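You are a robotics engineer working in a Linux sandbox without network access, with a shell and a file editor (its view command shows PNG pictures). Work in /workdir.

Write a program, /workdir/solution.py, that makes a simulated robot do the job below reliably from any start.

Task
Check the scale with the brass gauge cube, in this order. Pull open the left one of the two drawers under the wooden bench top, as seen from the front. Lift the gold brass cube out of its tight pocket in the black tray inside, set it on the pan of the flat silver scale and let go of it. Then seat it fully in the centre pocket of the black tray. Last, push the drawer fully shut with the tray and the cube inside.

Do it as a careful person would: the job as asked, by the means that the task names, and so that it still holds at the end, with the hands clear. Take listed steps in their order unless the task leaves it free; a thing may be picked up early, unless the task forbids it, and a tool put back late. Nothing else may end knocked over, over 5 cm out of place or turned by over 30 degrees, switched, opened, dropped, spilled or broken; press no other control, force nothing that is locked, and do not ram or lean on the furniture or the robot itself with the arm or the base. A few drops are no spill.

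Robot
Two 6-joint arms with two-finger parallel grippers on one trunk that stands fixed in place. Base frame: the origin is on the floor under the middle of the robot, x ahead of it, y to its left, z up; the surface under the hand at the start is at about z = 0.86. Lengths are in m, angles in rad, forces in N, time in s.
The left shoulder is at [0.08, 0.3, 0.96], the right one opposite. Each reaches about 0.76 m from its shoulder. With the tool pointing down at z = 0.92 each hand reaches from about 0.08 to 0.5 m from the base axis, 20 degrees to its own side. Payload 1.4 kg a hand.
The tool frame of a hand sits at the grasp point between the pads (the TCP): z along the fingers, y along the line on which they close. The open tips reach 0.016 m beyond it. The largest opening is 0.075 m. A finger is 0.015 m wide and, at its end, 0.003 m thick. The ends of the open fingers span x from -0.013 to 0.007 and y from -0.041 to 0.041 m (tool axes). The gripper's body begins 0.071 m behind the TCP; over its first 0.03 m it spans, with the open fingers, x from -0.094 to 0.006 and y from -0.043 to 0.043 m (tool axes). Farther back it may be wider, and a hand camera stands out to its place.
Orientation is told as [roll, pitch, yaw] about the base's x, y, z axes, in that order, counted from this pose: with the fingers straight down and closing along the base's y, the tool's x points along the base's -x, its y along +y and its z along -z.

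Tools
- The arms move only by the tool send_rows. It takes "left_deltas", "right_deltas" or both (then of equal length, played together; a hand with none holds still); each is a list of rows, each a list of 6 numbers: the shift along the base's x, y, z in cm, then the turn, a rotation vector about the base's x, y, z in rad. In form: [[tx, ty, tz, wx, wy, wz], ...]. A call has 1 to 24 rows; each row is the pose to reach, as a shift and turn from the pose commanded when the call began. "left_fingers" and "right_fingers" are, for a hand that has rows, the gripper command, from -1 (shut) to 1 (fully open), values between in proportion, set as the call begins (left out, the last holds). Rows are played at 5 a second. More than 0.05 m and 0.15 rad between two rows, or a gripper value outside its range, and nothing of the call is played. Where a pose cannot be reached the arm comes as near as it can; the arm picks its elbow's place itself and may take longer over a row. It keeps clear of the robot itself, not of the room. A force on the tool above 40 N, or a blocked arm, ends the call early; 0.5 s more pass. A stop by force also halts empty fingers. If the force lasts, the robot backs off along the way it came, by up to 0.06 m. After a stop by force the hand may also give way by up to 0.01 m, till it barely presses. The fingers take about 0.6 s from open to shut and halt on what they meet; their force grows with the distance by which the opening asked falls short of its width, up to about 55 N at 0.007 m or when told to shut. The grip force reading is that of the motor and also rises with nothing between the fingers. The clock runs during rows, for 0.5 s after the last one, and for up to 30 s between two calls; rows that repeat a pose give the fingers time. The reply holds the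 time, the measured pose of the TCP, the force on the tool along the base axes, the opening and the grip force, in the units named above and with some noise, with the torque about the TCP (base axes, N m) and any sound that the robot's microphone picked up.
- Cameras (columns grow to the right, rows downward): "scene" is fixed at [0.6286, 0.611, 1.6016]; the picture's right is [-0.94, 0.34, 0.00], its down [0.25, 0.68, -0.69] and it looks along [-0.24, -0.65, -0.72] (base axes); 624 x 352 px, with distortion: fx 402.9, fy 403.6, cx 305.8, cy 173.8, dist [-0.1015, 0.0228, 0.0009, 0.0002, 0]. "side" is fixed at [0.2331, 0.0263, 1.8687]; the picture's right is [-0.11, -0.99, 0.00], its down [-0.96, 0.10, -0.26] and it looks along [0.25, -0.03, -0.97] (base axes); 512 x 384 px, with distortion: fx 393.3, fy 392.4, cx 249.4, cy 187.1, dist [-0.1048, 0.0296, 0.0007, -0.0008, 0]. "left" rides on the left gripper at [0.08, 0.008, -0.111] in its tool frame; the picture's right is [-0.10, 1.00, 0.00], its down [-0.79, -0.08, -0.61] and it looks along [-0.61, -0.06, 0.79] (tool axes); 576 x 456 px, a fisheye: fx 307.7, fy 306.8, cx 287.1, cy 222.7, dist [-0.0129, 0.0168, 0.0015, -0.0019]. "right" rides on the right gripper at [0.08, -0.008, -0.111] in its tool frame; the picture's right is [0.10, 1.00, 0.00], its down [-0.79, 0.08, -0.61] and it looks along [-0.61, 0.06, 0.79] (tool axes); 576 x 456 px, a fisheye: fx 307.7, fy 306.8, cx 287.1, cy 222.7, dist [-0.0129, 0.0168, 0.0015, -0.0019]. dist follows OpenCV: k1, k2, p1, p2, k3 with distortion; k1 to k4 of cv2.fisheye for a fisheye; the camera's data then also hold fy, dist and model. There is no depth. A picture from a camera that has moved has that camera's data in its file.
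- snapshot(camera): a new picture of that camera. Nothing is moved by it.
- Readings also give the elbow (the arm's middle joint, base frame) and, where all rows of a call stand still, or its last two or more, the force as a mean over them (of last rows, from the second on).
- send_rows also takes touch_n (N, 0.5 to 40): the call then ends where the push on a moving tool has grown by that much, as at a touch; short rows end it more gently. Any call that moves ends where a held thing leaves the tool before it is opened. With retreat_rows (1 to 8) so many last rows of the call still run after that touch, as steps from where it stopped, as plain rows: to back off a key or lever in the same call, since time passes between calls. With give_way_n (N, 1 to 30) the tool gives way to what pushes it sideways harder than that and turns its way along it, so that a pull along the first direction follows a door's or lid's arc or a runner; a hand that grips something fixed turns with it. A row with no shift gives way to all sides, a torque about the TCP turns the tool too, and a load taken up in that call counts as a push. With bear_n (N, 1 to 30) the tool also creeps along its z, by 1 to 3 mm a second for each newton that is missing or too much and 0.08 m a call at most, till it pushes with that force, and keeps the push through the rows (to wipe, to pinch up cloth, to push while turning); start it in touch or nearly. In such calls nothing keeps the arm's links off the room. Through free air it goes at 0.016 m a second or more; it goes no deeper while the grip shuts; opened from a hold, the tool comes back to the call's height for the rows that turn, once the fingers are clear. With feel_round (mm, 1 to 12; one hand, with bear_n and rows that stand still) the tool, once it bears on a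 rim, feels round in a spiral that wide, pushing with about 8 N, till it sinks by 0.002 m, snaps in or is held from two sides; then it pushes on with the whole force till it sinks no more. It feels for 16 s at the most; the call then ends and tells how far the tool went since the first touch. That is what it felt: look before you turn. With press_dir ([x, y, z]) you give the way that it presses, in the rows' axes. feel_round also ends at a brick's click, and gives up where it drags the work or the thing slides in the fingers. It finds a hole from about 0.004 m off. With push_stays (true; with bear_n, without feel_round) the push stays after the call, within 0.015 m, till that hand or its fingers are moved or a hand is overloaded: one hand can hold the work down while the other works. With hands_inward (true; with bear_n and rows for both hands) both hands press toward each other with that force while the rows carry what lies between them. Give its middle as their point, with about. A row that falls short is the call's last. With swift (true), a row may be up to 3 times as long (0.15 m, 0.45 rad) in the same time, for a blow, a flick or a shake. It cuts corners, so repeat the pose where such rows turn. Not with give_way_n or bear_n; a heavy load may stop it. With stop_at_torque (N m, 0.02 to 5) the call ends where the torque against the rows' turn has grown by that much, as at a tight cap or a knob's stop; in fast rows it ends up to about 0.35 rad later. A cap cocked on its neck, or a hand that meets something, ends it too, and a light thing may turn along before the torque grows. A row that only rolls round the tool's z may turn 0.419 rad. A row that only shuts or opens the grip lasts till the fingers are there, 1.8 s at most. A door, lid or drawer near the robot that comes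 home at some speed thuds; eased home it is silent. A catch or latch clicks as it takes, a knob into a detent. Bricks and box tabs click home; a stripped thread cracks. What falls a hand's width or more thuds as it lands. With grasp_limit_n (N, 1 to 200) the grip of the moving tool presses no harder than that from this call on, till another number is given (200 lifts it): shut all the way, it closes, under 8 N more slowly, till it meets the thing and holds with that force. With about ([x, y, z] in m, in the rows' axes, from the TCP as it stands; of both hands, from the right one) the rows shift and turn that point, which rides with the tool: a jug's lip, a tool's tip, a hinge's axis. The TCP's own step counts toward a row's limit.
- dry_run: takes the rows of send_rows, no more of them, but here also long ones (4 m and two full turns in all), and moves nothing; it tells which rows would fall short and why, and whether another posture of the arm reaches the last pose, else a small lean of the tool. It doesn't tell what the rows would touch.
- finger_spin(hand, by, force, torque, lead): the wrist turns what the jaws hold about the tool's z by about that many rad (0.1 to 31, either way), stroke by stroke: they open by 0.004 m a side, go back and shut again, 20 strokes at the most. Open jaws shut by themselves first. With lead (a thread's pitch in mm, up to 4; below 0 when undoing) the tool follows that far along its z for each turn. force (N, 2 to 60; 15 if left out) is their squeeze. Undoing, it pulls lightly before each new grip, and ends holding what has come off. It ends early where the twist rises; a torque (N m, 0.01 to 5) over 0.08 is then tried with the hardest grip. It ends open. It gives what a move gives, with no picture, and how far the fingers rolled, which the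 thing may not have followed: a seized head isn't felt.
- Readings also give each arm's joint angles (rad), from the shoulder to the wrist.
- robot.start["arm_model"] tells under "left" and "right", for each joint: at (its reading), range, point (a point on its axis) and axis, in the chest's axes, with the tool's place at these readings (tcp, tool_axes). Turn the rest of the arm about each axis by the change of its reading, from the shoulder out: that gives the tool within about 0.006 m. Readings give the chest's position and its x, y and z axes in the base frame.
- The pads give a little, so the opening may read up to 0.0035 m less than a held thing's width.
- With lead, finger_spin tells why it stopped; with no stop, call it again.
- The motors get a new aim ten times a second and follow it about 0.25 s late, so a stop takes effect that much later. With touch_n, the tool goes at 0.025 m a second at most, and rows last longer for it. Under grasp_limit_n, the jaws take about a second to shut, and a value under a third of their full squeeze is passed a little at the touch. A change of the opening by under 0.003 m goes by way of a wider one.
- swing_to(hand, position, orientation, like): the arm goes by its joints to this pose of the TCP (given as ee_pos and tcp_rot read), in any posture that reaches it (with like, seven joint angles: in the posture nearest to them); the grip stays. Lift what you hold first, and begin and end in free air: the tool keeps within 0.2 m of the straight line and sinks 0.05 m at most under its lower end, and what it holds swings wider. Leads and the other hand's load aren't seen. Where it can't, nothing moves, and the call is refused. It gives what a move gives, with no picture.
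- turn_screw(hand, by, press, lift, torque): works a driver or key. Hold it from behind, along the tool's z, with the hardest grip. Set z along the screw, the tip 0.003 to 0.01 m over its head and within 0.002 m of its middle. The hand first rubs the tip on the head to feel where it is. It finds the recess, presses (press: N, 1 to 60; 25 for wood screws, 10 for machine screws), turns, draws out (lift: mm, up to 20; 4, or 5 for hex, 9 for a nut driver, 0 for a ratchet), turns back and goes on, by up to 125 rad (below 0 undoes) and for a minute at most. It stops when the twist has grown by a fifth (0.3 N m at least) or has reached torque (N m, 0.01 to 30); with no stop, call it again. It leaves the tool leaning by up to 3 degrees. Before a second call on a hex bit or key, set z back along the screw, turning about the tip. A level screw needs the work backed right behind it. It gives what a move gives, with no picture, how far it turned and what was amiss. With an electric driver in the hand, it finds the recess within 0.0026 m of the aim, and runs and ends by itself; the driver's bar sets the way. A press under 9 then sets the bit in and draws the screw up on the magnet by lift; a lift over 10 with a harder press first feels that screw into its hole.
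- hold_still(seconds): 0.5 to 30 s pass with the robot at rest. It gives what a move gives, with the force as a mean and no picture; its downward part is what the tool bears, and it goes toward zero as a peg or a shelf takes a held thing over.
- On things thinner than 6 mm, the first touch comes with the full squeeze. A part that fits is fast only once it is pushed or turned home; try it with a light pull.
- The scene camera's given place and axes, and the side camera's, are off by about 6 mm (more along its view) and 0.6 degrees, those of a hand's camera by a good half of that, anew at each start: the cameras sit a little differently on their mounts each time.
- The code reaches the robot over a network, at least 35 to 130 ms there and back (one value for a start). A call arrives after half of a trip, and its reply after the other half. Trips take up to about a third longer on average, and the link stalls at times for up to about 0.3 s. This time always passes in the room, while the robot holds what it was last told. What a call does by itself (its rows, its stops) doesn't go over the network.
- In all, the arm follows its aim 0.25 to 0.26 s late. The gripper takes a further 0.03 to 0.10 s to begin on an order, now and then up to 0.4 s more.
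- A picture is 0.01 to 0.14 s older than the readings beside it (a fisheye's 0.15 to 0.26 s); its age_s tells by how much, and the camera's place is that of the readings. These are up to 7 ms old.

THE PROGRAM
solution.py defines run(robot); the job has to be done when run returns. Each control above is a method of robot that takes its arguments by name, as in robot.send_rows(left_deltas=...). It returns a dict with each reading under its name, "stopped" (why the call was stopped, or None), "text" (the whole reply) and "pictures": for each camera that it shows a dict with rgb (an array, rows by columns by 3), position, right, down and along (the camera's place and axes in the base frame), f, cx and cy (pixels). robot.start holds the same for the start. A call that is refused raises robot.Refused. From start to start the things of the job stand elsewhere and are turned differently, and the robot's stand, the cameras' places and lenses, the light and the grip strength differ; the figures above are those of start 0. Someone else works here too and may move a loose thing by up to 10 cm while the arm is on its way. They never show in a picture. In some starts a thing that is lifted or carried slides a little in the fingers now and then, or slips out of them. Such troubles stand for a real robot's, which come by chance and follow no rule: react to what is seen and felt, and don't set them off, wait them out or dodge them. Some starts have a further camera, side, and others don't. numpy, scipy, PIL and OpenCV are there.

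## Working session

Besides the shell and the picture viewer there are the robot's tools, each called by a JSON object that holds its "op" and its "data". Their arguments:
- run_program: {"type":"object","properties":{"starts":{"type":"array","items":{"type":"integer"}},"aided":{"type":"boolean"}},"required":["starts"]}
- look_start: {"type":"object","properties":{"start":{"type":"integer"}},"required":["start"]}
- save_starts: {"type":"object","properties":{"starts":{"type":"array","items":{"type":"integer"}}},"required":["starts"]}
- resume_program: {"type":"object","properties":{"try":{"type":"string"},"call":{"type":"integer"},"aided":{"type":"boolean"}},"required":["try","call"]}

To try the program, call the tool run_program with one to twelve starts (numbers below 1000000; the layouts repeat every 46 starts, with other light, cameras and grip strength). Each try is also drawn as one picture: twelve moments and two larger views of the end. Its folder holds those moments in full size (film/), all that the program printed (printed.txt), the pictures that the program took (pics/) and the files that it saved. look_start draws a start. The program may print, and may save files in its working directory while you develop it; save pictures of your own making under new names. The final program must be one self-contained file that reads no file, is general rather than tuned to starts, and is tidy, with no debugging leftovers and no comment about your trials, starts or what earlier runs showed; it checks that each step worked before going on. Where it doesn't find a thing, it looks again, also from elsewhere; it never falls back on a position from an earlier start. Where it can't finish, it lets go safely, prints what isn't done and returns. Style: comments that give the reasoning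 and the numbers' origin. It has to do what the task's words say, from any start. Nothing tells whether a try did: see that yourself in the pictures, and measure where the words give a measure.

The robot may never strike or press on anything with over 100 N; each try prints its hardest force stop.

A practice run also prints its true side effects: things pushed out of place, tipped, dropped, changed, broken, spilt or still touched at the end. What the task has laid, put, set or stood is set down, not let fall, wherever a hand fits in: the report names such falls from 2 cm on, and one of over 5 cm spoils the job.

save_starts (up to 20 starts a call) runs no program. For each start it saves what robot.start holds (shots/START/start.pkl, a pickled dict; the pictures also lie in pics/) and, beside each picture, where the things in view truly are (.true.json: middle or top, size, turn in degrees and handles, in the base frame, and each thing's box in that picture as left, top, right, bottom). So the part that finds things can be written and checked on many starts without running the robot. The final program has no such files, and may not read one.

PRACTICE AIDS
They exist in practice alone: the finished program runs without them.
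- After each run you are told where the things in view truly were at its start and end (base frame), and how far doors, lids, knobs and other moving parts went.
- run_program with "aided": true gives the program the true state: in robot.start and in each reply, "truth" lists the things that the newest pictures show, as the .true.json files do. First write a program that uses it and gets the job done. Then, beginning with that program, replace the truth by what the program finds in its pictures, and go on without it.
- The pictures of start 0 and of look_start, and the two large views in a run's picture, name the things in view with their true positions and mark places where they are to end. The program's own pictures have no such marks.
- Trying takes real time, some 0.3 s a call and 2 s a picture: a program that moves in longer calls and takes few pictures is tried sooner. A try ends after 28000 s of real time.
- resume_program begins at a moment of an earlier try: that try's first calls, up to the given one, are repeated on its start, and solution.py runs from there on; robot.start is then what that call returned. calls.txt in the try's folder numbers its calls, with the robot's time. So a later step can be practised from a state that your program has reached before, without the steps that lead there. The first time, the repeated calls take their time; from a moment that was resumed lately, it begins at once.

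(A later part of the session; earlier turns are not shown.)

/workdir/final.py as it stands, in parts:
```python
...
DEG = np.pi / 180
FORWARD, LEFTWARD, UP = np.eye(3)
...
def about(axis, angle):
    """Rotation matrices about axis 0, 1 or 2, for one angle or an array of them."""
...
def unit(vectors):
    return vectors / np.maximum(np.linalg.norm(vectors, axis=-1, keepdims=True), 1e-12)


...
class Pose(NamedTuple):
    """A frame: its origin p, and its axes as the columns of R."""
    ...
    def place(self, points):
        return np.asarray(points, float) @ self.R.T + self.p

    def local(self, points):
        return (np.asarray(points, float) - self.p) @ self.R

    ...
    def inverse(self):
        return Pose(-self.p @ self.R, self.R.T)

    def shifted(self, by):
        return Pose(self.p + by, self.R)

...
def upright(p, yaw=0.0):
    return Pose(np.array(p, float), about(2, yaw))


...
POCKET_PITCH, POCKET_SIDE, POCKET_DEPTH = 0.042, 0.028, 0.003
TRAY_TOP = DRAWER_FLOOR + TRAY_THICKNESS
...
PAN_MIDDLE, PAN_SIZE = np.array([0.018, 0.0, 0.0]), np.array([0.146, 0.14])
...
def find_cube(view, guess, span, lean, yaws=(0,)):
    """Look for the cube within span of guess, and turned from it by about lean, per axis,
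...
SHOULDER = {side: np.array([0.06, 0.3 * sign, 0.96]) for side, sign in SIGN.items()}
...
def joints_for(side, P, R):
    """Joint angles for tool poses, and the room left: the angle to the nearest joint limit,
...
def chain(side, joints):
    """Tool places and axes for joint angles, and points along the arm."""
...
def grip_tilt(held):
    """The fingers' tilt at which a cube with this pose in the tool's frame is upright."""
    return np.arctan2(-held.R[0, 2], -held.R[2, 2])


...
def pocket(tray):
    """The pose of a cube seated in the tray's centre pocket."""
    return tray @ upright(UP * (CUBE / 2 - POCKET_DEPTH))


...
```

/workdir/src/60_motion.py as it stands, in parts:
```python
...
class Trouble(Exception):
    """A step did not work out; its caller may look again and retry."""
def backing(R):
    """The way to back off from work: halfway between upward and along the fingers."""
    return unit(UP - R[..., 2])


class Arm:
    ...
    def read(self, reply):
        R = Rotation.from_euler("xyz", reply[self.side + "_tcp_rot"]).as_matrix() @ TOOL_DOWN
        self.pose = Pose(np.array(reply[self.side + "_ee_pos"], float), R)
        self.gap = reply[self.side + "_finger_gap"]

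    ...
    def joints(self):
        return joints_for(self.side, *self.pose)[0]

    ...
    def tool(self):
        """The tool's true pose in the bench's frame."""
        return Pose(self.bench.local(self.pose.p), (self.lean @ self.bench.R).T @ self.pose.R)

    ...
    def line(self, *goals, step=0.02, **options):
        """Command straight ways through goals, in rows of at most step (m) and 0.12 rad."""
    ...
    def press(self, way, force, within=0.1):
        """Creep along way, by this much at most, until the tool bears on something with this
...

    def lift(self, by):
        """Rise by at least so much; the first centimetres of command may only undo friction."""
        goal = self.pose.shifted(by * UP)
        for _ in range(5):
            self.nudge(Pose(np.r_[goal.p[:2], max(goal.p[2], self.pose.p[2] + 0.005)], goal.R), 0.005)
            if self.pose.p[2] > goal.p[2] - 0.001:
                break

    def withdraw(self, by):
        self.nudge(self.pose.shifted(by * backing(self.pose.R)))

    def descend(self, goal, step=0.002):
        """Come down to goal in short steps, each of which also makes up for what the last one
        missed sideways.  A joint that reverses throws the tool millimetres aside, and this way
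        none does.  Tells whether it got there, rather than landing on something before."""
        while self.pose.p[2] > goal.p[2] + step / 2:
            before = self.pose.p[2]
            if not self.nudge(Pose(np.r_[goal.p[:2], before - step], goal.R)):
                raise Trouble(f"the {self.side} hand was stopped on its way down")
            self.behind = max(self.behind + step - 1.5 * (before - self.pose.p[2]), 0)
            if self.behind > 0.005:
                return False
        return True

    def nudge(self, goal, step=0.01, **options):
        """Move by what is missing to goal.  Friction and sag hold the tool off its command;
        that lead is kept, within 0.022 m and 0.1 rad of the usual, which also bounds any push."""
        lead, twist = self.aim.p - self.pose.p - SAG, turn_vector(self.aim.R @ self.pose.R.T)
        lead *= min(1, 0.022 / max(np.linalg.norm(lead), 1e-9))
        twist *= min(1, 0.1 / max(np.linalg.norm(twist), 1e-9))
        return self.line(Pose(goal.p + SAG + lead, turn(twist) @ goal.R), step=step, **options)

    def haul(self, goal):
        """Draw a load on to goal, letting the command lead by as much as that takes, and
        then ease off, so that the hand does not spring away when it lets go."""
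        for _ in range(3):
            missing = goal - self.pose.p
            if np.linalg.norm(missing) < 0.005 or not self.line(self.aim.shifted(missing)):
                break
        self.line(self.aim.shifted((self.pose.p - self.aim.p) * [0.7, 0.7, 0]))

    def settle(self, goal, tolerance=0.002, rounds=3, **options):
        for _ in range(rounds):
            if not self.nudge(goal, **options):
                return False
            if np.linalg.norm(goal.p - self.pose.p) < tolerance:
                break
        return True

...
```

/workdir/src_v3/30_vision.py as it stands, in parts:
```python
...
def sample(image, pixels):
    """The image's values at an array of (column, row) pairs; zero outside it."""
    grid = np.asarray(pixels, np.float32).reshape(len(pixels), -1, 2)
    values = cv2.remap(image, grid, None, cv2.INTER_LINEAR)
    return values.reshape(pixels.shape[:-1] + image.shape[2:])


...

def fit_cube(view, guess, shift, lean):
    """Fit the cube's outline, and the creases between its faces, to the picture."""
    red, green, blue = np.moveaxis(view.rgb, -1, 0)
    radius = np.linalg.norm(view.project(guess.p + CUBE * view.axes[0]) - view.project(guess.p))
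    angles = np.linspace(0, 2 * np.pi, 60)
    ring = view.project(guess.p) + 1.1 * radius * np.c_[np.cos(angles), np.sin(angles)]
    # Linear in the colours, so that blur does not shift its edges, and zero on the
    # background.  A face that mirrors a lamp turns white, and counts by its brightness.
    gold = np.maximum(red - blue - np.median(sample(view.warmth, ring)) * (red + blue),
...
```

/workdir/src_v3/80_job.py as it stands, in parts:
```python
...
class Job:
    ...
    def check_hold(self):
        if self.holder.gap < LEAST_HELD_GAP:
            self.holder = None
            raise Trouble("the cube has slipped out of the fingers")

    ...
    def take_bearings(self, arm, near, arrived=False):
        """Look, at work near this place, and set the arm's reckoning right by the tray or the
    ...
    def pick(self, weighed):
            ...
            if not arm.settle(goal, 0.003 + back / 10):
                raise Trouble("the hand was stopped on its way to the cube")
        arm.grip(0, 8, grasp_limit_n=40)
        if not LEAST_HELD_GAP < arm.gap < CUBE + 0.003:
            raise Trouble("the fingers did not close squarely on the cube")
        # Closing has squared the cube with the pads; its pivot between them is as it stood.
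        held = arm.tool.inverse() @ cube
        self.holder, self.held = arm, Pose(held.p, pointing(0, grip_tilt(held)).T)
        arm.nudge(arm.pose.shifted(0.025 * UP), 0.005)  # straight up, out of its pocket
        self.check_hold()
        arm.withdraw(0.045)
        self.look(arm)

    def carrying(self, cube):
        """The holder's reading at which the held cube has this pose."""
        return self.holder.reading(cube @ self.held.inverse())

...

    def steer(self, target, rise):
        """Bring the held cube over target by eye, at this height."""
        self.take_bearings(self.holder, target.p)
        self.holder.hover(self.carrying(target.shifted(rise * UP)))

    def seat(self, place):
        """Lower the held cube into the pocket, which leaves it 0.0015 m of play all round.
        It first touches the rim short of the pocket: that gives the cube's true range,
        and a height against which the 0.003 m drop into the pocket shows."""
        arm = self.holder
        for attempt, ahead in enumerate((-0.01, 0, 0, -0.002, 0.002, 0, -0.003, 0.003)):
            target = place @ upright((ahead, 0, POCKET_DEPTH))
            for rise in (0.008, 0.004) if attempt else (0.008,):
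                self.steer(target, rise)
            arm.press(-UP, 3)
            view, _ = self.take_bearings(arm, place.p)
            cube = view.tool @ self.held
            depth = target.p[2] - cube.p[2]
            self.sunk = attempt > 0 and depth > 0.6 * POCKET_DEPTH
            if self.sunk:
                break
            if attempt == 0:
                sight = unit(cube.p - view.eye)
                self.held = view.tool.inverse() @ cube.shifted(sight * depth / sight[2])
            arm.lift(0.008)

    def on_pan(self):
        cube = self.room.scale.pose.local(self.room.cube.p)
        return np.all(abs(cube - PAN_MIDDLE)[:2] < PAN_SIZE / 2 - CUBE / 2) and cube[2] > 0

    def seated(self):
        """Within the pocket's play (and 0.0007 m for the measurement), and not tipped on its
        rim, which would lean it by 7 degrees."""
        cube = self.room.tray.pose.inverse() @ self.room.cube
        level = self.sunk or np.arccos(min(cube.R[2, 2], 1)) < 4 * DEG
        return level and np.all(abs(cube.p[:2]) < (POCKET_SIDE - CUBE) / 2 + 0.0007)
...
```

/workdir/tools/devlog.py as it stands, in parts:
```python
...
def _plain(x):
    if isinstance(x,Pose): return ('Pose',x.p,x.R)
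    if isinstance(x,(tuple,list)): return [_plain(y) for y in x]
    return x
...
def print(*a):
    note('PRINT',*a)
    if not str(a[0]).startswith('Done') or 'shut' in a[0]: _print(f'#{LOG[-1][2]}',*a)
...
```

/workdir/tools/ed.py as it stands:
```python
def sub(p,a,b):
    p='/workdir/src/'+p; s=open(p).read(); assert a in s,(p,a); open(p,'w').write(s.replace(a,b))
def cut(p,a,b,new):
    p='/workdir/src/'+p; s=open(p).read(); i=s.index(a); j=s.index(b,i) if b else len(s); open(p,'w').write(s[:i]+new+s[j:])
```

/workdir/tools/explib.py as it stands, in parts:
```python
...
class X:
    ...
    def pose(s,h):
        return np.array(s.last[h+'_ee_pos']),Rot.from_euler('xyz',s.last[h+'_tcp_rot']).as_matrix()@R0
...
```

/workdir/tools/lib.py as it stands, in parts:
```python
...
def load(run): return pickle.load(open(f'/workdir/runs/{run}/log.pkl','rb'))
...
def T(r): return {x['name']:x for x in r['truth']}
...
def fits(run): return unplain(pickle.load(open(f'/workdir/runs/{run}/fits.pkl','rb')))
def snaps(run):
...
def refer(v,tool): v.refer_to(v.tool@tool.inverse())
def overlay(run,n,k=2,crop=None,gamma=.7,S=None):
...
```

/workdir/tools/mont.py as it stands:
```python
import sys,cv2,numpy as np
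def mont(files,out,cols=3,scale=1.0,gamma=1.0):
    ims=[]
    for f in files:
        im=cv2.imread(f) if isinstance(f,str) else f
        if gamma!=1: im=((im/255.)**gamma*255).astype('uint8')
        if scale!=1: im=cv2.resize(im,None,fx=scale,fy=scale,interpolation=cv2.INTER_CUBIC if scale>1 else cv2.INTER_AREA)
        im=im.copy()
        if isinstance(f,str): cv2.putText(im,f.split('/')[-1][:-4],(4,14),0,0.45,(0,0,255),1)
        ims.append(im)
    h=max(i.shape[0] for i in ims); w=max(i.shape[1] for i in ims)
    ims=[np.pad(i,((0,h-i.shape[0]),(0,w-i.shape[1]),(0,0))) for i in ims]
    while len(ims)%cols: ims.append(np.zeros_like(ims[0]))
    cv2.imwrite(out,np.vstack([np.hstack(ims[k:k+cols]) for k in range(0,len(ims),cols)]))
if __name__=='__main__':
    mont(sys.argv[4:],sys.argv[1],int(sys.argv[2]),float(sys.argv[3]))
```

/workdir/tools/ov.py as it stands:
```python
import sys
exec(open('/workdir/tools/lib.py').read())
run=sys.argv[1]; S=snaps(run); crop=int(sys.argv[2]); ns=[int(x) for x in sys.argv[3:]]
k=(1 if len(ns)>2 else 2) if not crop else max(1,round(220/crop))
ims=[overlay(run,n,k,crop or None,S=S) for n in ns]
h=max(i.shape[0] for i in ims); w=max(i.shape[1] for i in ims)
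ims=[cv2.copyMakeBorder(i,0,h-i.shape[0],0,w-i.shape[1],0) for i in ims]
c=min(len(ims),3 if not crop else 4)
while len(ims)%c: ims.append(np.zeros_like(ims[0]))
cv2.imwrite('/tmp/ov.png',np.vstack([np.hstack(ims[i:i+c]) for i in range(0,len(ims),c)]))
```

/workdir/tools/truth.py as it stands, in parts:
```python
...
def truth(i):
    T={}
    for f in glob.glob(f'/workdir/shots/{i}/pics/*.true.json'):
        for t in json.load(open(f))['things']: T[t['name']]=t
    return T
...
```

```bash
cd /workdir && cat > /tmp/a.py <<'EOF'
exec(open('/workdir/tools/lib.py').read())
L=load('020_start7')
for t,sd,n,last,r in L:
    if 30<n<75:
        if r.get('pictures'): print(n,'snap',T(r).get('black sample tray middle centre pocket',{}).get('top'))
        else: print(n,t[:8],np.round(np.array(last['left_deltas'][-1][:3])*10,1),r['left_ee_pos'],r['left_ft_force'],r['left_joint angles'][1:4])
EOF
python3 /tmp/a.py
```

```text
31 lift<_ru [ 0.6 -0.3  5. ] [0.5503, 0.1862, 0.7618] [9.9, -2.6, -4.5] [1.204, 0.0, 0.799]
32 settle<_ [-5.7  7.2  0. ] [0.5458, 0.1896, 0.7672] [11.4, -2.5, -3.2] [1.154, 0.0, 0.88]
33 snap [0.548, 0.184, 0.715]
34 settle<_ [11.5 -4.8 -6.8] [0.5582, 0.1869, 0.7713] [-6.1, 1.0, -1.2] [1.161, 0.0, 0.848]
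35 settle<_ [ -1.1  -1.8 -11.2] [0.5589, 0.1855, 0.7596] [-13.9, 2.7, 0.8] [1.203, 0.0, 0.815]
36 snap [0.548, 0.184, 0.715]
37 lower<_r [-3.4 -1.9 -3.2] [0.5579, 0.184, 0.7584] [-1.3, 0.6, -0.4] [1.21, 0.0, 0.805]
38 lower<_r [-2.7 -0.1 -3.1] [0.5543, 0.1837, 0.7551] [-2.8, 1.5, 1.1] [1.218, 0.0, 0.799]
39 lower<_r [-0.4  0.5 -3.1] [0.5536, 0.184, 0.7525] [-3.7, 1.0, 0.6] [1.223, 0.0, 0.799]
40 lower<_r [-0.8  0.4 -3.1] [0.5517, 0.1841, 0.7479] [-13.2, 2.2, 0.8] [1.225, 0.0, 0.817]
41 snap [0.548, 0.184, 0.715]
42 lower<_r [-1.7 -0.3 -3. ] [0.5504, 0.1841, 0.7444] [-7.5, 1.7, -0.1] [1.239, 0.0, 0.803]
43 lower<_r [-1.4  0.5 -3. ] [0.5509, 0.1842, 0.7439] [1.6, -0.4, -0.1] [1.239, 0.0, 0.803]
44 lower<_r [-2.1  0.5 -3. ] [0.5497, 0.1844, 0.742] [-2.0, 0.8, 1.0] [1.244, 0.0, 0.803]
45 lower<_r [-1.8  0.5 -2.9] [0.5467, 0.1849, 0.7371] [-7.3, 1.6, 0.8] [1.258, 0.0, 0.792]
46 lower<_r [-1.1  0.4 -3. ] [0.5467, 0.1848, 0.7369] [0.2, 0.6, 2.1] [1.258, 0.0, 0.794]
47 lower<_r [-1.2  0.6 -3. ] [0.5466, 0.185, 0.7366] [-11.4, 3.3, 1.7] [1.265, 0.0, 0.784]
48 lower<_r [-1.3  0.4 -2.9] [0.5467, 0.186, 0.7368] [-10.4, 2.1, 3.3] [1.265, 0.0, 0.784]
49 lower<_r [-1.3 -0.6 -3. ] [0.5463, 0.1848, 0.7366] [-11.7, 2.3, 4.5] [1.264, 0.0, 0.785]
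50 lower<_r [-1.   0.6 -2.9] [0.5465, 0.1848, 0.7366] [-5.0, 1.2, 4.7] [1.264, 0.0, 0.785]
51 lower<_r [-1.2  0.6 -2.9] [0.5465, 0.1849, 0.7365] [-6.8, 1.5, 5.0] [1.271, 0.0, 0.771]
52 lower<_r [-1.4  0.6 -2.9] [0.5465, 0.1848, 0.7364] [-7.4, 1.3, 5.5] [1.271, 0.0, 0.771]
53 lower<_r [-1.5  0.7 -2.8] [0.5465, 0.1848, 0.7363] [-5.4, 1.2, 7.1] [1.276, 0.0, 0.764]
54 snap [0.548, 0.184, 0.715]
55 lift<_ru [ 0.8 -0.2 21.8] [0.546, 0.1855, 0.7376] [-1.2, 0.6, 0.7] [1.276, 0.0, 0.757]
56 lift<_ru [ 0.8 -0.3 18.5] [0.5395, 0.1878, 0.7395] [7.3, -1.7, -3.0] [1.274, 0.0, 0.757]
57 lift<_ru [ 7.3 -2.6 16.6] [0.5399, 0.1868, 0.7549] [1.0, -0.8, -3.0] [1.25, 0.0, 0.742]
58 lift<_ru [ 6.9 -1.6  5. ] [0.545, 0.1854, 0.7596] [-3.1, 0.3, -3.5] [1.237, 0.0, 0.747]
59 settle<_ [-3.  -1.2  0. ] [0.5459, 0.1845, 0.7611] [15.1, -2.6, -3.6] [1.225, 0.0, 0.766]
60 snap [0.54, 0.186, 0.715]
61 settle<_ [ 3.7 -1.3 -0.2] [0.5487, 0.1818, 0.7612] [8.3, -0.7, -2.6] [1.157, 0.0, 0.895]
62 snap [0.54, 0.186, 0.715]
63 lower<_r [-0.2  2.2 -3. ] [0.5466, 0.1837, 0.7587] [10.7, -2.6, -2.8] [1.154, 0.0, 0.915]
64 lower<_r [ 0.8  0.9 -3.1] [0.5474, 0.183, 0.7571] [-5.1, 1.1, -0.8] [1.154, 0.0, 0.923]
65 lower<_r [-0.7  1.7 -3.2] [0.5493, 0.1837, 0.7598] [-9.8, 1.6, -0.1] [1.154, 0.0, 0.908]
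66 lower<_r [-1.4  0.7 -3.1] [0.5498, 0.1839, 0.7598] [-0.1, 0.4, -1.0] [1.154, 0.0, 0.909]
67 lower<_r [-1.9  0.5 -3.1] [0.5483, 0.1843, 0.758] [2.6, -0.2, -0.5] [1.154, 0.0, 0.918]
68 lower<_r [-1.2  0.3 -3.1] [0.5483, 0.1847, 0.7575] [0.6, -0.4, 0.5] [1.154, 0.0, 0.92]
69 lower<_r [-1.4 -0.1 -3. ] [0.5451, 0.1858, 0.7518] [-5.4, 0.1, -0.4] [1.168, 0.0, 0.916]
70 lower<_r [-0.7 -0.6 -3.1] [0.5452, 0.1858, 0.7485] [-4.8, 0.2, 0.1] [1.178, 0.0, 0.909]
71 lower<_r [-0.9 -0.6  0. ] [0.5449, 0.1852, 0.7488] [-1.5, 0.7, 0.3] [1.176, 0.0, 0.909]
72 snap [0.54, 0.186, 0.715]
73 lower<_r [-1.6  1.3 -3.1] [0.5435, 0.1863, 0.7461] [-13.9, 3.6, 0.5] [1.185, 0.0, 0.904]
74 lower<_r [-1.1  0.4 -3. ] [0.5435, 0.1858, 0.7447] [0.8, 0.2, -1.0] [1.187, 0.0, 0.906]
```

```bash
cd /workdir && cat > /tmp/a.py <<'EOF'
exec(open('/workdir/tools/lib.py').read())
import os
done=set()
for run in sorted(os.listdir('runs')):
    st=run.split('_')[1]
    if st in done or not os.path.exists(f'runs/{run}/log.pkl'): continue
    try: L=load(run)
    except Exception as e: continue
    for x in L:
        r=x[-1]
        if not isinstance(r,dict) or 'truth' not in r: continue
        t=T(r)
        if 'black sample tray middle centre pocket' in t and 'brass cube' in t:
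            q=t['black sample tray middle centre pocket']; P=upright(q['top'],(q['yaw']+90)*DEG)
            print(run,{k[:6]:np.round(P.local(v['centre'])[:2]/.042).astype(int).tolist() for k,v in t.items() if k.endswith(' cube')}); done.add(st); break
EOF
python3 /tmp/a.py
```

```text
005_start1 {'brass ': [-1, -1], 'steel ': [-1, 1]}
008_start0 {'brass ': [-1, -1], 'steel ': [-1, 1], 'plasti': [1, 1]}
008_start15 {'brass ': [-1, -1]}
008_start20 {'brass ': [-1, -1]}
008_start7 {'brass ': [-1, -1], 'steel ': [-1, 1], 'plasti': [1, 1]}
009_start10 {'brass ': [-1, -1]}
009_start11 {'brass ': [-1, -1]}
009_start2 {'brass ': [-1, -1]}
009_start3 {'brass ': [-1, -1]}
009_start4 {'brass ': [-1, -1]}
009_start5 {'brass ': [-1, -1]}
010_start28 {'brass ': [-1, -1], 'steel ': [-1, 1], 'plasti': [1, 1]}
```

```bash
cd /workdir && cat > /tmp/e.py <<'EOF'
exec(open('/workdir/tools/ed.py').read())
cut('60_motion.py','    def lift(self, by):','    def nudge(self','''    def withdraw(self, by):
        self.nudge(self.pose.shifted(by * backing(self.pose.R)))

    # Shoulder and elbow stick and slip by some millimetres, while the wrist follows at once, so
    # a short straight move comes out crooked.  Near the pocket, the shoulder alone therefore
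    # raises and lowers the tool: however jerkily it does so, the tool stays on one arc.

    @property
    def stoop(self):
        """The change of the joint angles per metre that the tool is lowered on that arc."""
        return np.eye(6)[1] / np.linalg.norm((self.pose.p - SHOULDER[self.side])[:2])

    def bend(self, change):
        if not self.line(Pose(*chain(self.side, joints_for(self.side, *self.aim)[0] + change)[:2]),
                         step=0.005):
            raise Trouble(f"the {self.side} hand was stopped at its work")

    def lift(self, by):
        """Rise by about so much; the first centimetres of command may only undo friction."""
        goal = self.pose.p[2] + by
        for _ in range(7):
            if self.pose.p[2] < goal - 0.002:
                self.bend(-self.stoop * max(goal - self.pose.p[2], 0.006))

    def descend(self, goal, short):
        """Get on the arc through goal, and come down it until short of goal, or until the
        command has run 0.01 m ahead because the tool has landed (which presses with 5 N).
        The tool may pitch by 3 degrees, if that lets the elbow stay as it is."""
        pitches = about(2, self.joints[0]) @ about(1, np.linspace(-3, 3, 61) * DEG)
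        options = joints_for(self.side, goal.p, pitches @ about(2, -self.joints[0]) @ goal.R)[0]
        ahead = 0.0
        for _ in range(25):
            change = options[np.argmin(abs(options[:, 2] - self.joints[2]))] - self.joints
            down, change[1] = change[1] / self.stoop[1] - short, 0
            aside = np.linalg.norm(chain(self.side, self.joints + change)[0] - self.pose.p)
            down = min(down, 0.003) * (down > 0.002 and aside < 0.003)
            if (not down and aside < 0.0007) or ahead > (0.01 if short < 0 else 0.02):
                return
            height = self.pose.p[2]
            self.bend(change + down * self.stoop)
            ahead = max(ahead + down - 1.5 * (height - self.pose.p[2]), 0) if down else ahead

''')
cut('80_job.py','    def steer(self','    def on_pan','''    def steer(self, target, rise):
        """Bring the held cube over target by eye, at this height."""
        self.take_bearings(self.holder, target.p)
        if not self.holder.settle(self.carrying(target.shifted(rise * UP)), 0.003):
            raise Trouble("the hand was stopped on its way with the cube")

    def gauge_hold(self, spot):
        """Touch down with the held cube at a spot of known height.  That tells how far the cube
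        is from the camera, which its size in the picture does not tell well enough."""
        self.steer(spot, 0.01)
        self.holder.press(-UP, 3)
        view, _ = self.take_bearings(self.holder, spot.p)
        cube = view.tool @ self.held
        sight = unit(cube.p - view.eye)
        self.held = view.tool.inverse() @ cube.shifted(sight * (spot.p - cube.p)[2] / sight[2])

    def seat(self, place):
        """Lower the held cube into the pocket, which leaves it 0.0015 m of play all round,
        until it is seen to stand deeper than on the rim just before the pocket."""
        arm, self.sunk = self.holder, False
        self.gauge_hold(place @ upright((-0.01, 0, POCKET_DEPTH)))
        for x, y in ((0, 0), (0, 0), (-1, 0), (1, 0), (0, 1), (0, -1)):
            target = place @ upright((0.0015 * x, 0.001 * y, POCKET_DEPTH / 2))
            arm.lift(0.008)
            above = joints_for(arm.side, *self.carrying(target))[0] - 0.018 * arm.stoop
            arm.settle(Pose(*chain(arm.side, above)[:2]), 0.003)
            self.take_bearings(arm, place.p)
            for short in (0.009, -0.008, np.inf, np.inf):  # the last two slide it on the rim
                arm.descend(self.carrying(target), short)
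                cube = place.local((self.take_bearings(arm, place.p)[0].tool @ self.held).p)
                self.sunk = cube[2] < POCKET_DEPTH / 2 and max(abs(cube[:2])) < 0.003
                if self.sunk:
                    return

''')
sub('80_job.py','''        arm.nudge(arm.pose.shifted(0.025 * UP), 0.005)  # straight up, out of its pocket
        self.check_hold()
        arm.withdraw(0.045)
''','''        arm.lift(0.008)  # out of its pocket, if it is in one
        arm.nudge(arm.pose.shifted(0.02 * UP))
        self.check_hold()
        arm.withdraw(0.045)
''')
EOF
python3 /tmp/e.py; python3 tools/st.py 014_start0 60 135 | cut -c1-190; grep -n "tilt" runs/014_start{0,5,11,28}/log.txt | grep "grip cost" | cut -c1-120
```

```text
 G457
63 set_d [-16.3 -12 12] y-45.0 t0 |  spot [-15.8 -13.1 12.6] y-42.3 [-1 -0.6] PRINT Done: set the cube on the scale grip cost 4.5 right heading 47 tilt 40 opening 0.426
65 pick [-16.3 -12 12] y-45.0 t0 |  spot [-14.9 -12.3 13] y-43.2 [0.1 0.1]
68 pick [-16.3 -12 12] y-45.0 t0 |  spot [-16.4 -13.2 12.3] y-42.9 [-1.5 -1.4]
70 pick [-16.3 -12 12] y-45.0 t0 |  spot [-15.2 -12.7 12.4] y-44.4 [-1.6 -1.4]
73 pick [-16.3 -12 12] y-45.0 t0 |  spot [-15.1 -12.6 13] y44.8 [-0.1 0.1] G245
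77 pick [-29.7 -29.7 52] y-43.0 t4 | slip [-0.2 -1.7 0]
79 set_d [-398.8 86.3 -38] y11.0 t4 PRINT Setback: the tray has been moved
81 set_d [-309 44.5 -16] y3.0 t4 | slip [1.8 0 1.1] [0 14.2 0.1] |  [-306.7 53.7 -20] y7.5 [17 2.7]
83 steer [-11.3 0.2 64] y-1.0 t13 | slip [-2 0.1 -1.3] [-0.3 -13.8 0] |  [-7.7 -0.1 64.3] y-0.8 [-12.9 0.3]
87 steer [-7 1.5 34] y0.0 t2 |  [-2.8 1.4 33.2] y0.4 [-0.8 0.3]
93 seat [-11.3 0.2 16] y0.0 t1 |  [-7.9 0.2 14.9] y-0.1 [0 -0.2]
99 steer [-12.8 -1.2 18] y0.0 t1 |  [-11.1 -1.2 18.3] y0.0 [-0 -0]
103 steer [-4.2 2.9 19] y0.0 t1 |  [-2.5 2.4 18.6] y0.1 [-0.1 -0.7]
108 seat [-1.3 4.3 15] y0.0 t2 |  [1.2 4.8 15.2] y0.1 [-0.2 -1.1]
114 steer [-1.4 2.9 17] y0.0 t1 |  [0.9 3.4 16.9] y-0.0 [0 -0.9]
116 steer [-1.4 0 18] y0.0 t1 |  [0.6 0.5 17.8] y-0.1 [0.1 -0.6]
121 seat [-0.6 5 15] y0.0 t2 |  [1.8 5.3 15.4] y0.1 [-0.6 -1.3]
127 steer [0.1 4.2 17] y0.0 t2 |  [1.8 4.6 17.1] y0.1 [-0.6 -1.2]
132 steer [-3.5 0.8 18] y0.0 t1 |  [-1.8 1.2 18.3] y0.2 [-0.3 -0.6]
runs/014_start0/log.txt:34:   grip cost 6.0 right heading -2 tilt 28 opening 0.426
runs/014_start0/log.txt:44:   grip cost 6.5 right heading -3 tilt 28 opening 0.426
runs/014_start0/log.txt:92:   grip cost 4.5 right heading 47 tilt 40 opening 0.426
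runs/014_start5/log.txt:29:   grip cost 29.0 left heading -86 tilt 32 opening 0.414
runs/014_start5/log.txt:74:   grip cost 26.0 right heading -1 tilt 44 opening 0.414
runs/014_start5/log.txt:121:   grip cost 18.8 right heading 1 tilt 68 opening 0.414
runs/014_start5/log.txt:168:   grip cost 1.1 right heading 84 tilt 20 opening 0.414
runs/014_start11/log.txt:33:   grip cost 51.2 right heading -5 tilt 40 opening 0.320
runs/014_start11/log.txt:34:   grip cost 51.2 right heading -5 tilt 40 opening 0.320
runs/014_start11/log.txt:35:   grip cost 20.1 left heading -95 tilt 48 opening 0.435
runs/014_start11/log.txt:36:   grip cost 2316.8 right heading -5 tilt 52 opening 0.270
runs/014_start11/log.txt:37:   grip cost 2531.1 right heading -5 tilt 68 opening 0.220
runs/014_start11/log.txt:51:   grip cost 19.3 left heading -90 tilt 48 opening 0.432
runs/014_start11/log.txt:106:   grip cost 13.2 left heading -12 tilt 64 opening 0.432
runs/014_start11/log.txt:148:   grip cost 0.2 left heading -67 tilt 8 opening 0.432
runs/014_start11/log.txt:202:   grip cost 0.2 left heading 22 tilt 8 opening 0.432
runs/014_start11/log.txt:396:   grip cost 0.2 left heading 0 tilt 8 opening 0.432
runs/014_start28/log.txt:33:   grip cost 10.4 right heading -86 tilt 48 opening 0.361
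runs/014_start28/log.txt:81:   grip cost 5.7 right heading -1 tilt 56 opening 0.361
runs/014_start28/log.txt:127:   grip cost 0.2 right heading -56 tilt 8 opening 0.361
```

```bash
cd /workdir && for r in 014_start{0,5,7,11,28,2}; do echo $r $(python3 tools/st.py $r 0 999 | grep slip | sed -E 's/^([0-9]+) .*slip (\[[^]]*\]( \[[^]]*\])?).*/\1:\2/' | awk '{printf "%s ", $0}' | cut -c1-900); done; python3 tools/ov.py 014_start0 50 77 79 81 83 87 93 108 127
```

```text
014_start0 44:[-0.6 -1.7 -0.3] 77:[-0.2 -1.7 0] 81:[1.8 0 1.1] [0 14.2 0.1] 83:[-2 0.1 -1.3] [-0.3 -13.8 0]
014_start5 66:[0.7 0.8 0.4] 68:[0.6 0.1 0.4] [-0.2 7.8 0.2] 73:[-0.9 0.1 -0.6] [-0.5 -8.2 0.8] 96:[-2.3 0.2 -1.6] 98:[1.9 -0.5 -4.8] [-0.2 -7 0.1] 100:[-5.2 0.5 6] 127:[-0.1 -1.4 0.1]
014_start7 39:[0.8 -0.5 0.5] 67:[-2 2.4 -1.2] 69:[-1 0.1 -0.7] 101:[5.2 0.5 -6.9] 256:[0.2 1.5 0.2]
014_start11 52:[1.5 -1.5 0.8] 54:[-0.7 0.1 -0.4] 56:[1.4 -0.1 0.8] 82:[-3 -0.5 -2] 120:[3.8 2.8 -8.3] 151:[0 -1.4 -0.1] 310:[0.1 -2 0] 312:[1.2 -0.1 0.8]
014_start28 36:[0.5 0.7 0.2] 41:[4 -0.1 -4.3] 46:[-3.9 0.1 4.4] 66:[6.1 1 -7.2] [0.5 -15.2 1.1] 69:[-5 0.3 3.9] [0 10.7 0.1] 98:[1.2 0.6 0.7] 115:[3 -0.4 -4.3]
014_start2 45:[0.7 -2.1 0.6] 54:[1.4 0 0.9] 77:[1.3 -1.5 -6.7] 93:[-0.8 0.1 -0.5] 97:[7.6 -0.7 -10] 140:[-1.4 -0.8 -0.8] 148:[-2.9 0.2 5] 155:[-0.7 0 -0.4] 159:[5.1 -0.4 -6.7] 186:[-0.9 -0.9 -0.5] 203:[-18.2 1.4 28.8] 342:[4.1 -5.1 -8.6]
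```

View /tmp/ov.png

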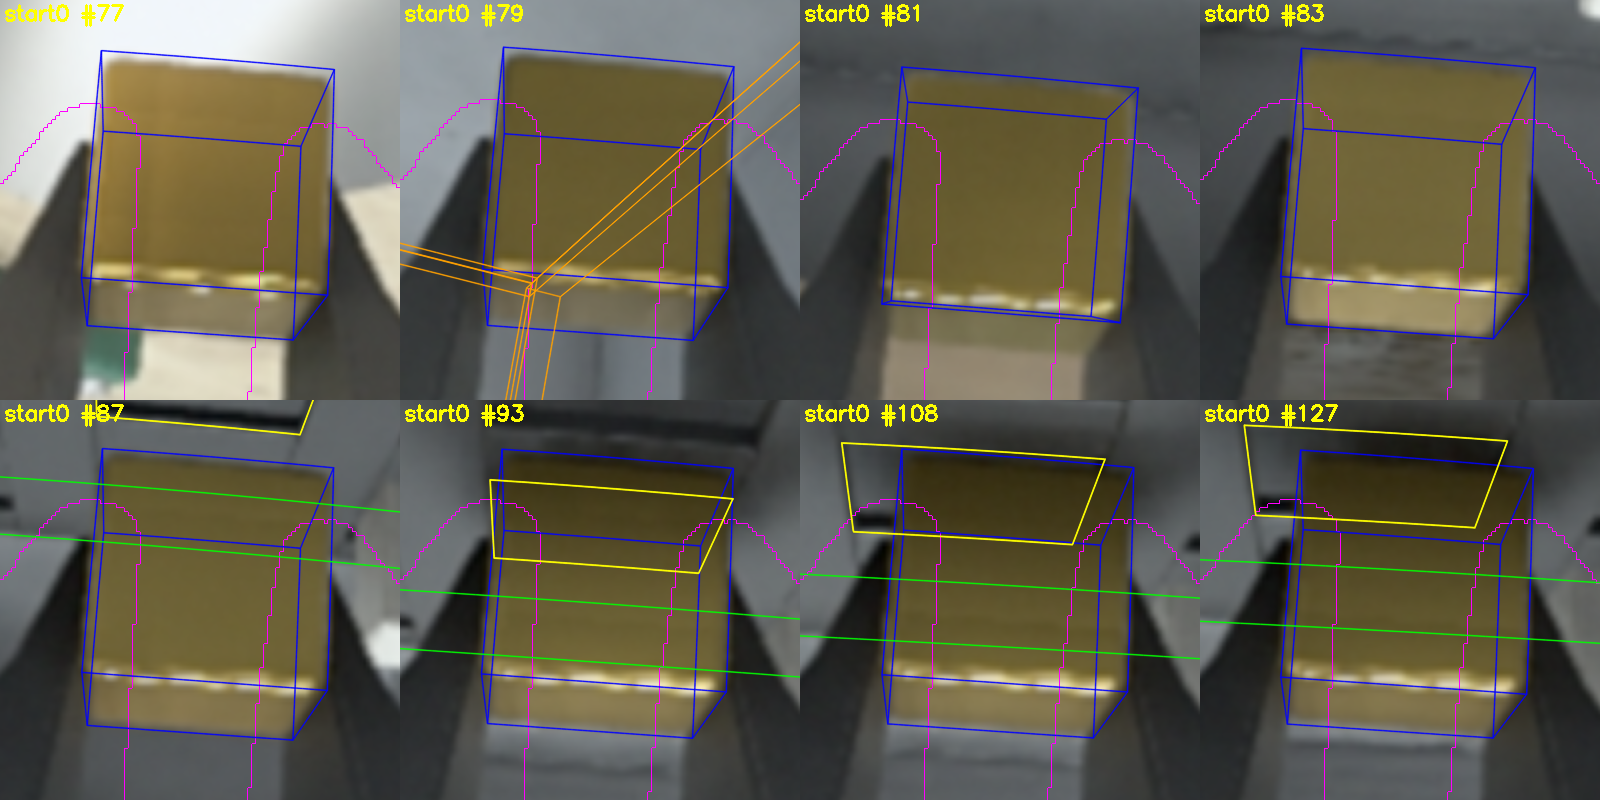

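```bash
cd /workdir && (python3 tools/st.py 014_start7 96 116; python3 tools/st.py 014_start28 108 120; python3 tools/st.py 014_start11 116 125; python3 tools/st.py 014_start5 92 104) | cut -c1-150; cat > /tmp/a.py <<'EOF'
exec(open('/workdir/tools/lib.py').read())
ims=[overlay(r,n,4,50) for r,n in (('014_start7',101),('014_start28',115),('014_start11',120),('014_start5',98),('014_start28',66),('014_start28',41),('014_start7',67),('014_start2',97))]
cv2.imwrite('/tmp/ov.png',np.vstack([np.hstack(ims[:4]),np.hstack(ims[4:])]))
EOF
python3 /tmp/a.py
```

```text
97 pick [-44 116 4] y10.0 t0 |  spot [-49.5 116.6 6.1] y10.4 [0 -1.2] G247
101 pick [-50 120 56] y10.0 t2 | slip [5.2 0.5 -6.9]
103 set_d [-267 31 -38] y-1.0 t4 |  [-270.5 22.3 -38.8] y-0.4 [-1 1.9]
105 steer [-5 1 60] y0.0 t5 |  [-4.4 0.8 58.6] y-0.0 [0.7 0.5]
110 steer [-2 0 33] y0.0 t4 |  [-0.5 -0.1 31.8] y-0.4 [0.3 0.3]

108 steer [-2 -2 33] y1.0 t1 |  [-2.3 0.8 29.3] y0.3 [0.4 0.1]
115 seat [2 -12 15] y1.0 t1 | slip [3 -0.4 -4.3] |  [1.8 -12.5 15.4] y0.6 [-0.4 0.2]
119 steer [-2 -12 25] y1.0 t1 |  [-1.6 -12.8 24.7] y0.4 [0.2 0.2]
 G248
120 pick [-18.8 100.7 43] y20.0 t4 | slip [3.8 2.8 -8.3]
122 set_d [-32.8 102.4 104] y17.0 t4 |  [-32.7 103.9 102.1] y17.6 [3.7 -0.6]
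124 steer [-40 112.3 58] y23.0 t2 |  [-40.3 113.6 57.8] y23.0 [-0.1 -0.8]
 G246
96 pick [-67 -42 63] y1.0 t2 | slip [-2.3 0.2 -1.6]
98 set_d [-90.8 184.5 110] y-6.0 t20 | slip [1.9 -0.5 -4.8] [-0.2 -7 0.1] | UNSEEN [-91 192.5 114.9] y-8.4 [2.5 13.3]
100 steer [-85.3 213.8 47] y-4.0 t25 | slip [-5.2 0.5 6] | UNSEEN [-83 229.7 51] y-6.8 [2.3 18.3]
```

View /tmp/ov.png

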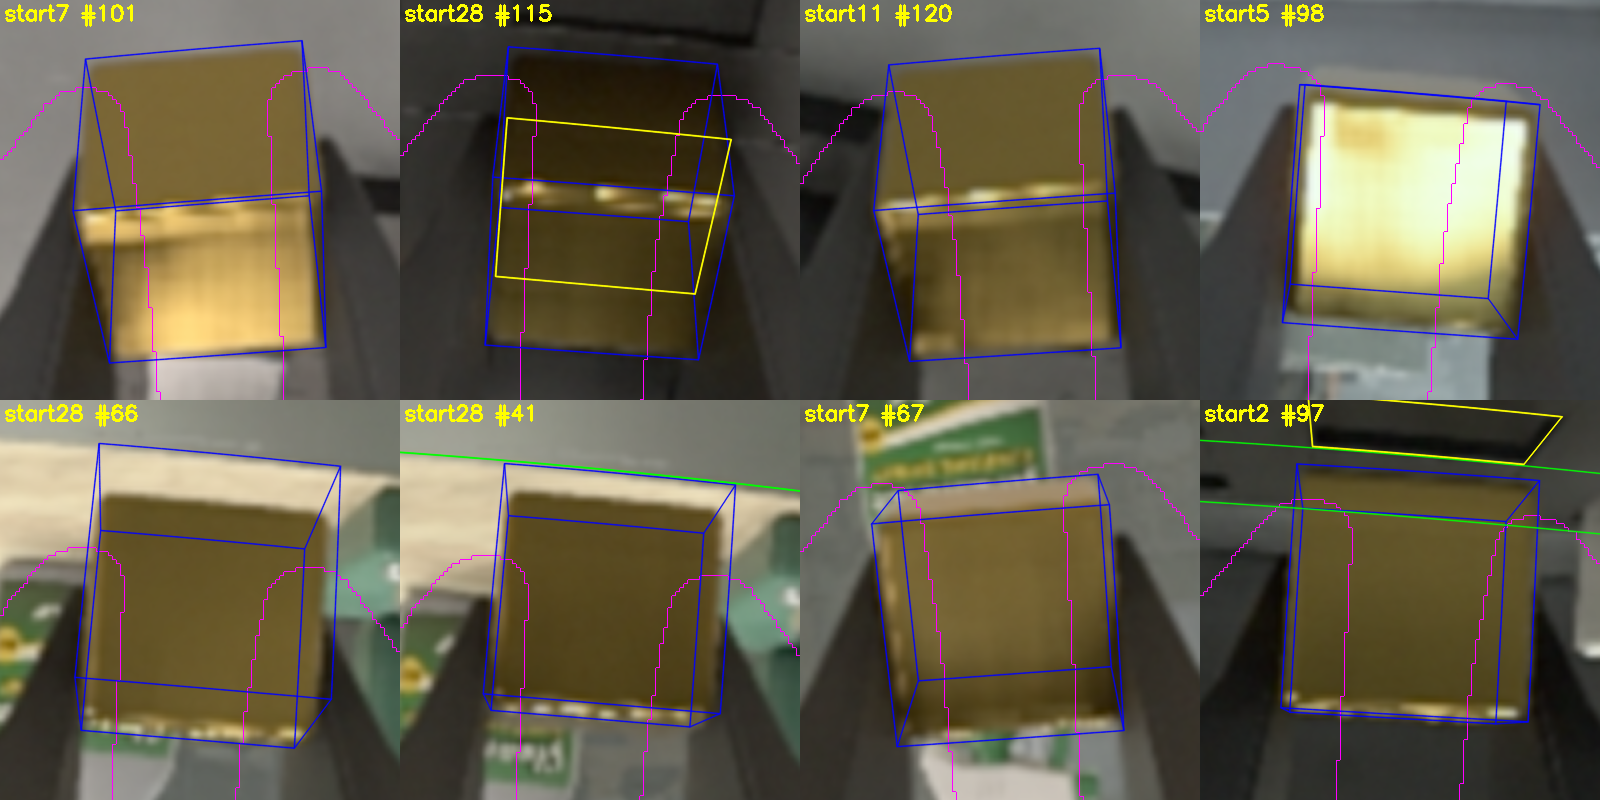

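```bash
cd /workdir && cat > tools/cubeset2.py <<'EOF'
# builds /tmp/cubes.pkl: (run,n,view(cropless),args,truth or None,sequence id)
exec(open('/workdir/tools/lib.py').read())
out=[]
for run in sys.argv[1:]:
    S=snaps(run); F=fits(run); L=load(run); known={}; seq=0; lastheld=False; truth={}
    for x in L:
        known.update(T(x[-1])); truth[x[2]]=dict(known)
    for n,name,a,r,t0,t1 in F:
        if name!='find_cube': continue
        held=a[1]==0.035
        if held and not lastheld: seq+=1
        lastheld=held; tr=None; t=truth[n]
        fl=[f for f in F if f[0]==n and f[1] in('find_tray','find_scale') and f[3] is not None]
        if fl and 'brass cube' in T(S[n][2]):
            f=fl[-1]; seen=t1@f[5].inverse()@f[3]; c=t['brass cube']
            q=t.get('black sample tray middle centre pocket') if f[1]=='find_tray' else t.get('parts scale pan')
            if q:
                Q=upright(q['top'] if f[1]=='find_scale' else np.r_[q['top'][:2],TRAY_TOP],(q['yaw']+90)*DEG)
                if f[1]=='find_scale': Q=Q@upright(-PAN_MIDDLE)
                rel=Q.local(c['centre'])
                d=open('/dev/null')
                if np.linalg.norm(rel[:2])<0.08: tr=(seen.place(rel),f[1],c.get('tilt'))
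        out.append((run,n,_plain(a) if 0 else [(x.p,x.R) if isinstance(x,Pose) else x for x in a],(t1.p,t1.R),held,f'{run}/{seq}',tr))
pickle.dump(out,open('/tmp/cubes.pkl','wb')); print(len(out),sum(o[4] for o in out),sum(o[6] is not None for o in out))
EOF
python3 tools/cubeset2.py 014_start{0,5,7,11,28} 015_start5 012_start3 2>&1 | tail -3; ls runs/015_start5 runs/012_start3
```

```text
  File "<string>", line 31, in snaps
  File "<string>", line 5, in load
FileNotFoundError: [Errno 2] No such file or directory: '/workdir/runs/015_start5/log.pkl'
runs/012_start3:
calls.txt
film
film.png
fits.pkl
log.pkl
log.txt
pics
printed.txt
solution.py

runs/015_start5:
calls.txt
d.pkl
film
film.png
pics
printed.txt
solution.py
```

```bash
cd /workdir && sed -i '/d=open/d' tools/cubeset2.py && python3 tools/cubeset2.py 014_start{0,5,7,11,28} 2>&1 | tail -3; cat > tools/t_cube2.py <<'EOF'
exec(open('/workdir/tools/lib.py').read())
D=pickle.load(open('/tmp/cubes.pkl','rb')); VS=[]; cnt={}
cur=None
for run,n,a,t1,held,seq,tr in D:
    if held:
        cnt[seq]=cnt.get(seq,0)+1
        if cnt[seq]>8: continue
    if cur!=run: S=snaps(run); cur=run
    v=S[n][1](); refer(v,Pose(*t1)); v.wood=v.light=None; VS.append((run,n,v,[Pose(*a[0])]+a[1:],held,seq,tr))
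del S
src=open('/workdir/src/30_vision.py').read(); src=src[src.index('def fit_cube'):]
def test(name,edit,show=False):
    s=src
    for x,y in edit: assert x in s,x; s=s.replace(x,y)
    exec(s,globals()); H={}; free=[]; miss=0
    for run,n,v,a,held,seq,tr in VS:
        c=find_cube(v,*a)
        if c is None: miss+=a[1]<0.1; continue
        if held:
            h=v.tool.inverse()@c; e=v.axes@(c.p-v.eye); H.setdefault(seq,[]).append((n,np.linalg.norm(e)*1e3,e[1]/e[2]*110,grip_tilt(h)/DEG))
        if tr:
            s_=unit(tr[0]-v.eye); d=(c.p-tr[0])*1e3; free.append((d@s_,d@np.cross(s_,v.axes[0]),d@v.axes[0],held,tr[1]=='find_tray',n,int(run.split('start')[1])))
    dev=[]
    for seq,h in H.items():
        h=np.array(h)
        if len(h)>2:
            d=h[:,1:]-np.median(h[:,1:],0); dev+=list(d)
            if show: print(seq,[(int(n),*x.round(1).tolist()) for n,x in zip(h[:,0],d) if abs(x[0])>3 or abs(x[1])>1 or abs(x[2])>5])
    dev=abs(np.array(dev)); F=np.array(free)
    print(f'{name}: miss {miss} | held dev p50/p90/max range {np.percentile(dev[:,0],[50,90,100]).round(1)} up {np.percentile(dev[:,1],[50,90,100]).round(1)} pivot {np.percentile(dev[:,2],[50,90,100]).round(1)}')
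    for lab,m in (('held tray',(F[:,3]==1)&(F[:,4]==1)),('free tray',(F[:,3]==0)&(F[:,4]==1)),('scale',F[:,4]==0)):
        print(f'     {lab} n={m.sum()} mean {F[m,:3].mean(0).round(1)} sd {F[m,:3].std(0).round(1)}')
exec(open('/tmp/v.py').read())
EOF
cat > /tmp/v.py <<'EOF'
W='np.median(sample(view.warmth, ring))'
test('now',[])
for w in (0.1,0.18): test(f'w={w}',[(W,str(w))])
test('p85',[(W,'np.percentile(sample(view.warmth, ring),85)')])
EOF
time python3 tools/t_cube2.py
```

```text
252 158 174
now: miss 0 | held dev p50/p90/max range [0.3 1.3 5.5] up [0.  0.3 1.9] pivot [ 0.6  2.8 14.4]
     held tray n=48 mean [ 0.1  0.1 -0.1] sd [0.7 0.7 0.4]
     free tray n=44 mean [ 3.5  0.4 -0.9] sd [6.2 0.6 2.5]
     scale n=24 mean [-3.9  0.4 -0.3] sd [3.2 0.8 1.2]
w=0.1: miss 0 | held dev p50/p90/max range [0.4 1.1 4.6] up [0.  0.4 1.7] pivot [ 0.8  3.5 13.5]
     held tray n=48 mean [ 0.1  0.1 -0.1] sd [0.7 0.6 0.4]
     free tray n=44 mean [ 1.6  0.3 -0.6] sd [4.2 0.6 1.7]
     scale n=24 mean [-5.5  0.4 -0.3] sd [2.  1.1 1.3]
w=0.18: miss 0 | held dev p50/p90/max range [0.4 1.5 6.8] up [0.1 0.4 1.7] pivot [ 0.7  3.6 13.6]
     held tray n=48 mean [ 0.2  0.  -0.1] sd [0.9 0.6 0.5]
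     free tray n=44 mean [ 0.7  0.3 -0.3] sd [3.6 0.6 1.1]
     scale n=24 mean [-4.7  0.6 -0.2] sd [2.1 0.6 1.4]
p85: miss 0 | held dev p50/p90/max range [0.4 1.  5.1] up [0.  0.3 1.4] pivot [0.8 2.5 7.8]
     held tray n=48 mean [ 0.1  0.1 -0.1] sd [0.7 0.6 0.4]
     free tray n=44 mean [ 3.3  0.4 -0.9] sd [6.  0.6 2.4]
     scale n=24 mean [-5.   0.7 -0.2] sd [2.  0.6 1.2]
real	2m18.029s
user	2m11.872s
sys	0m4.211s
```

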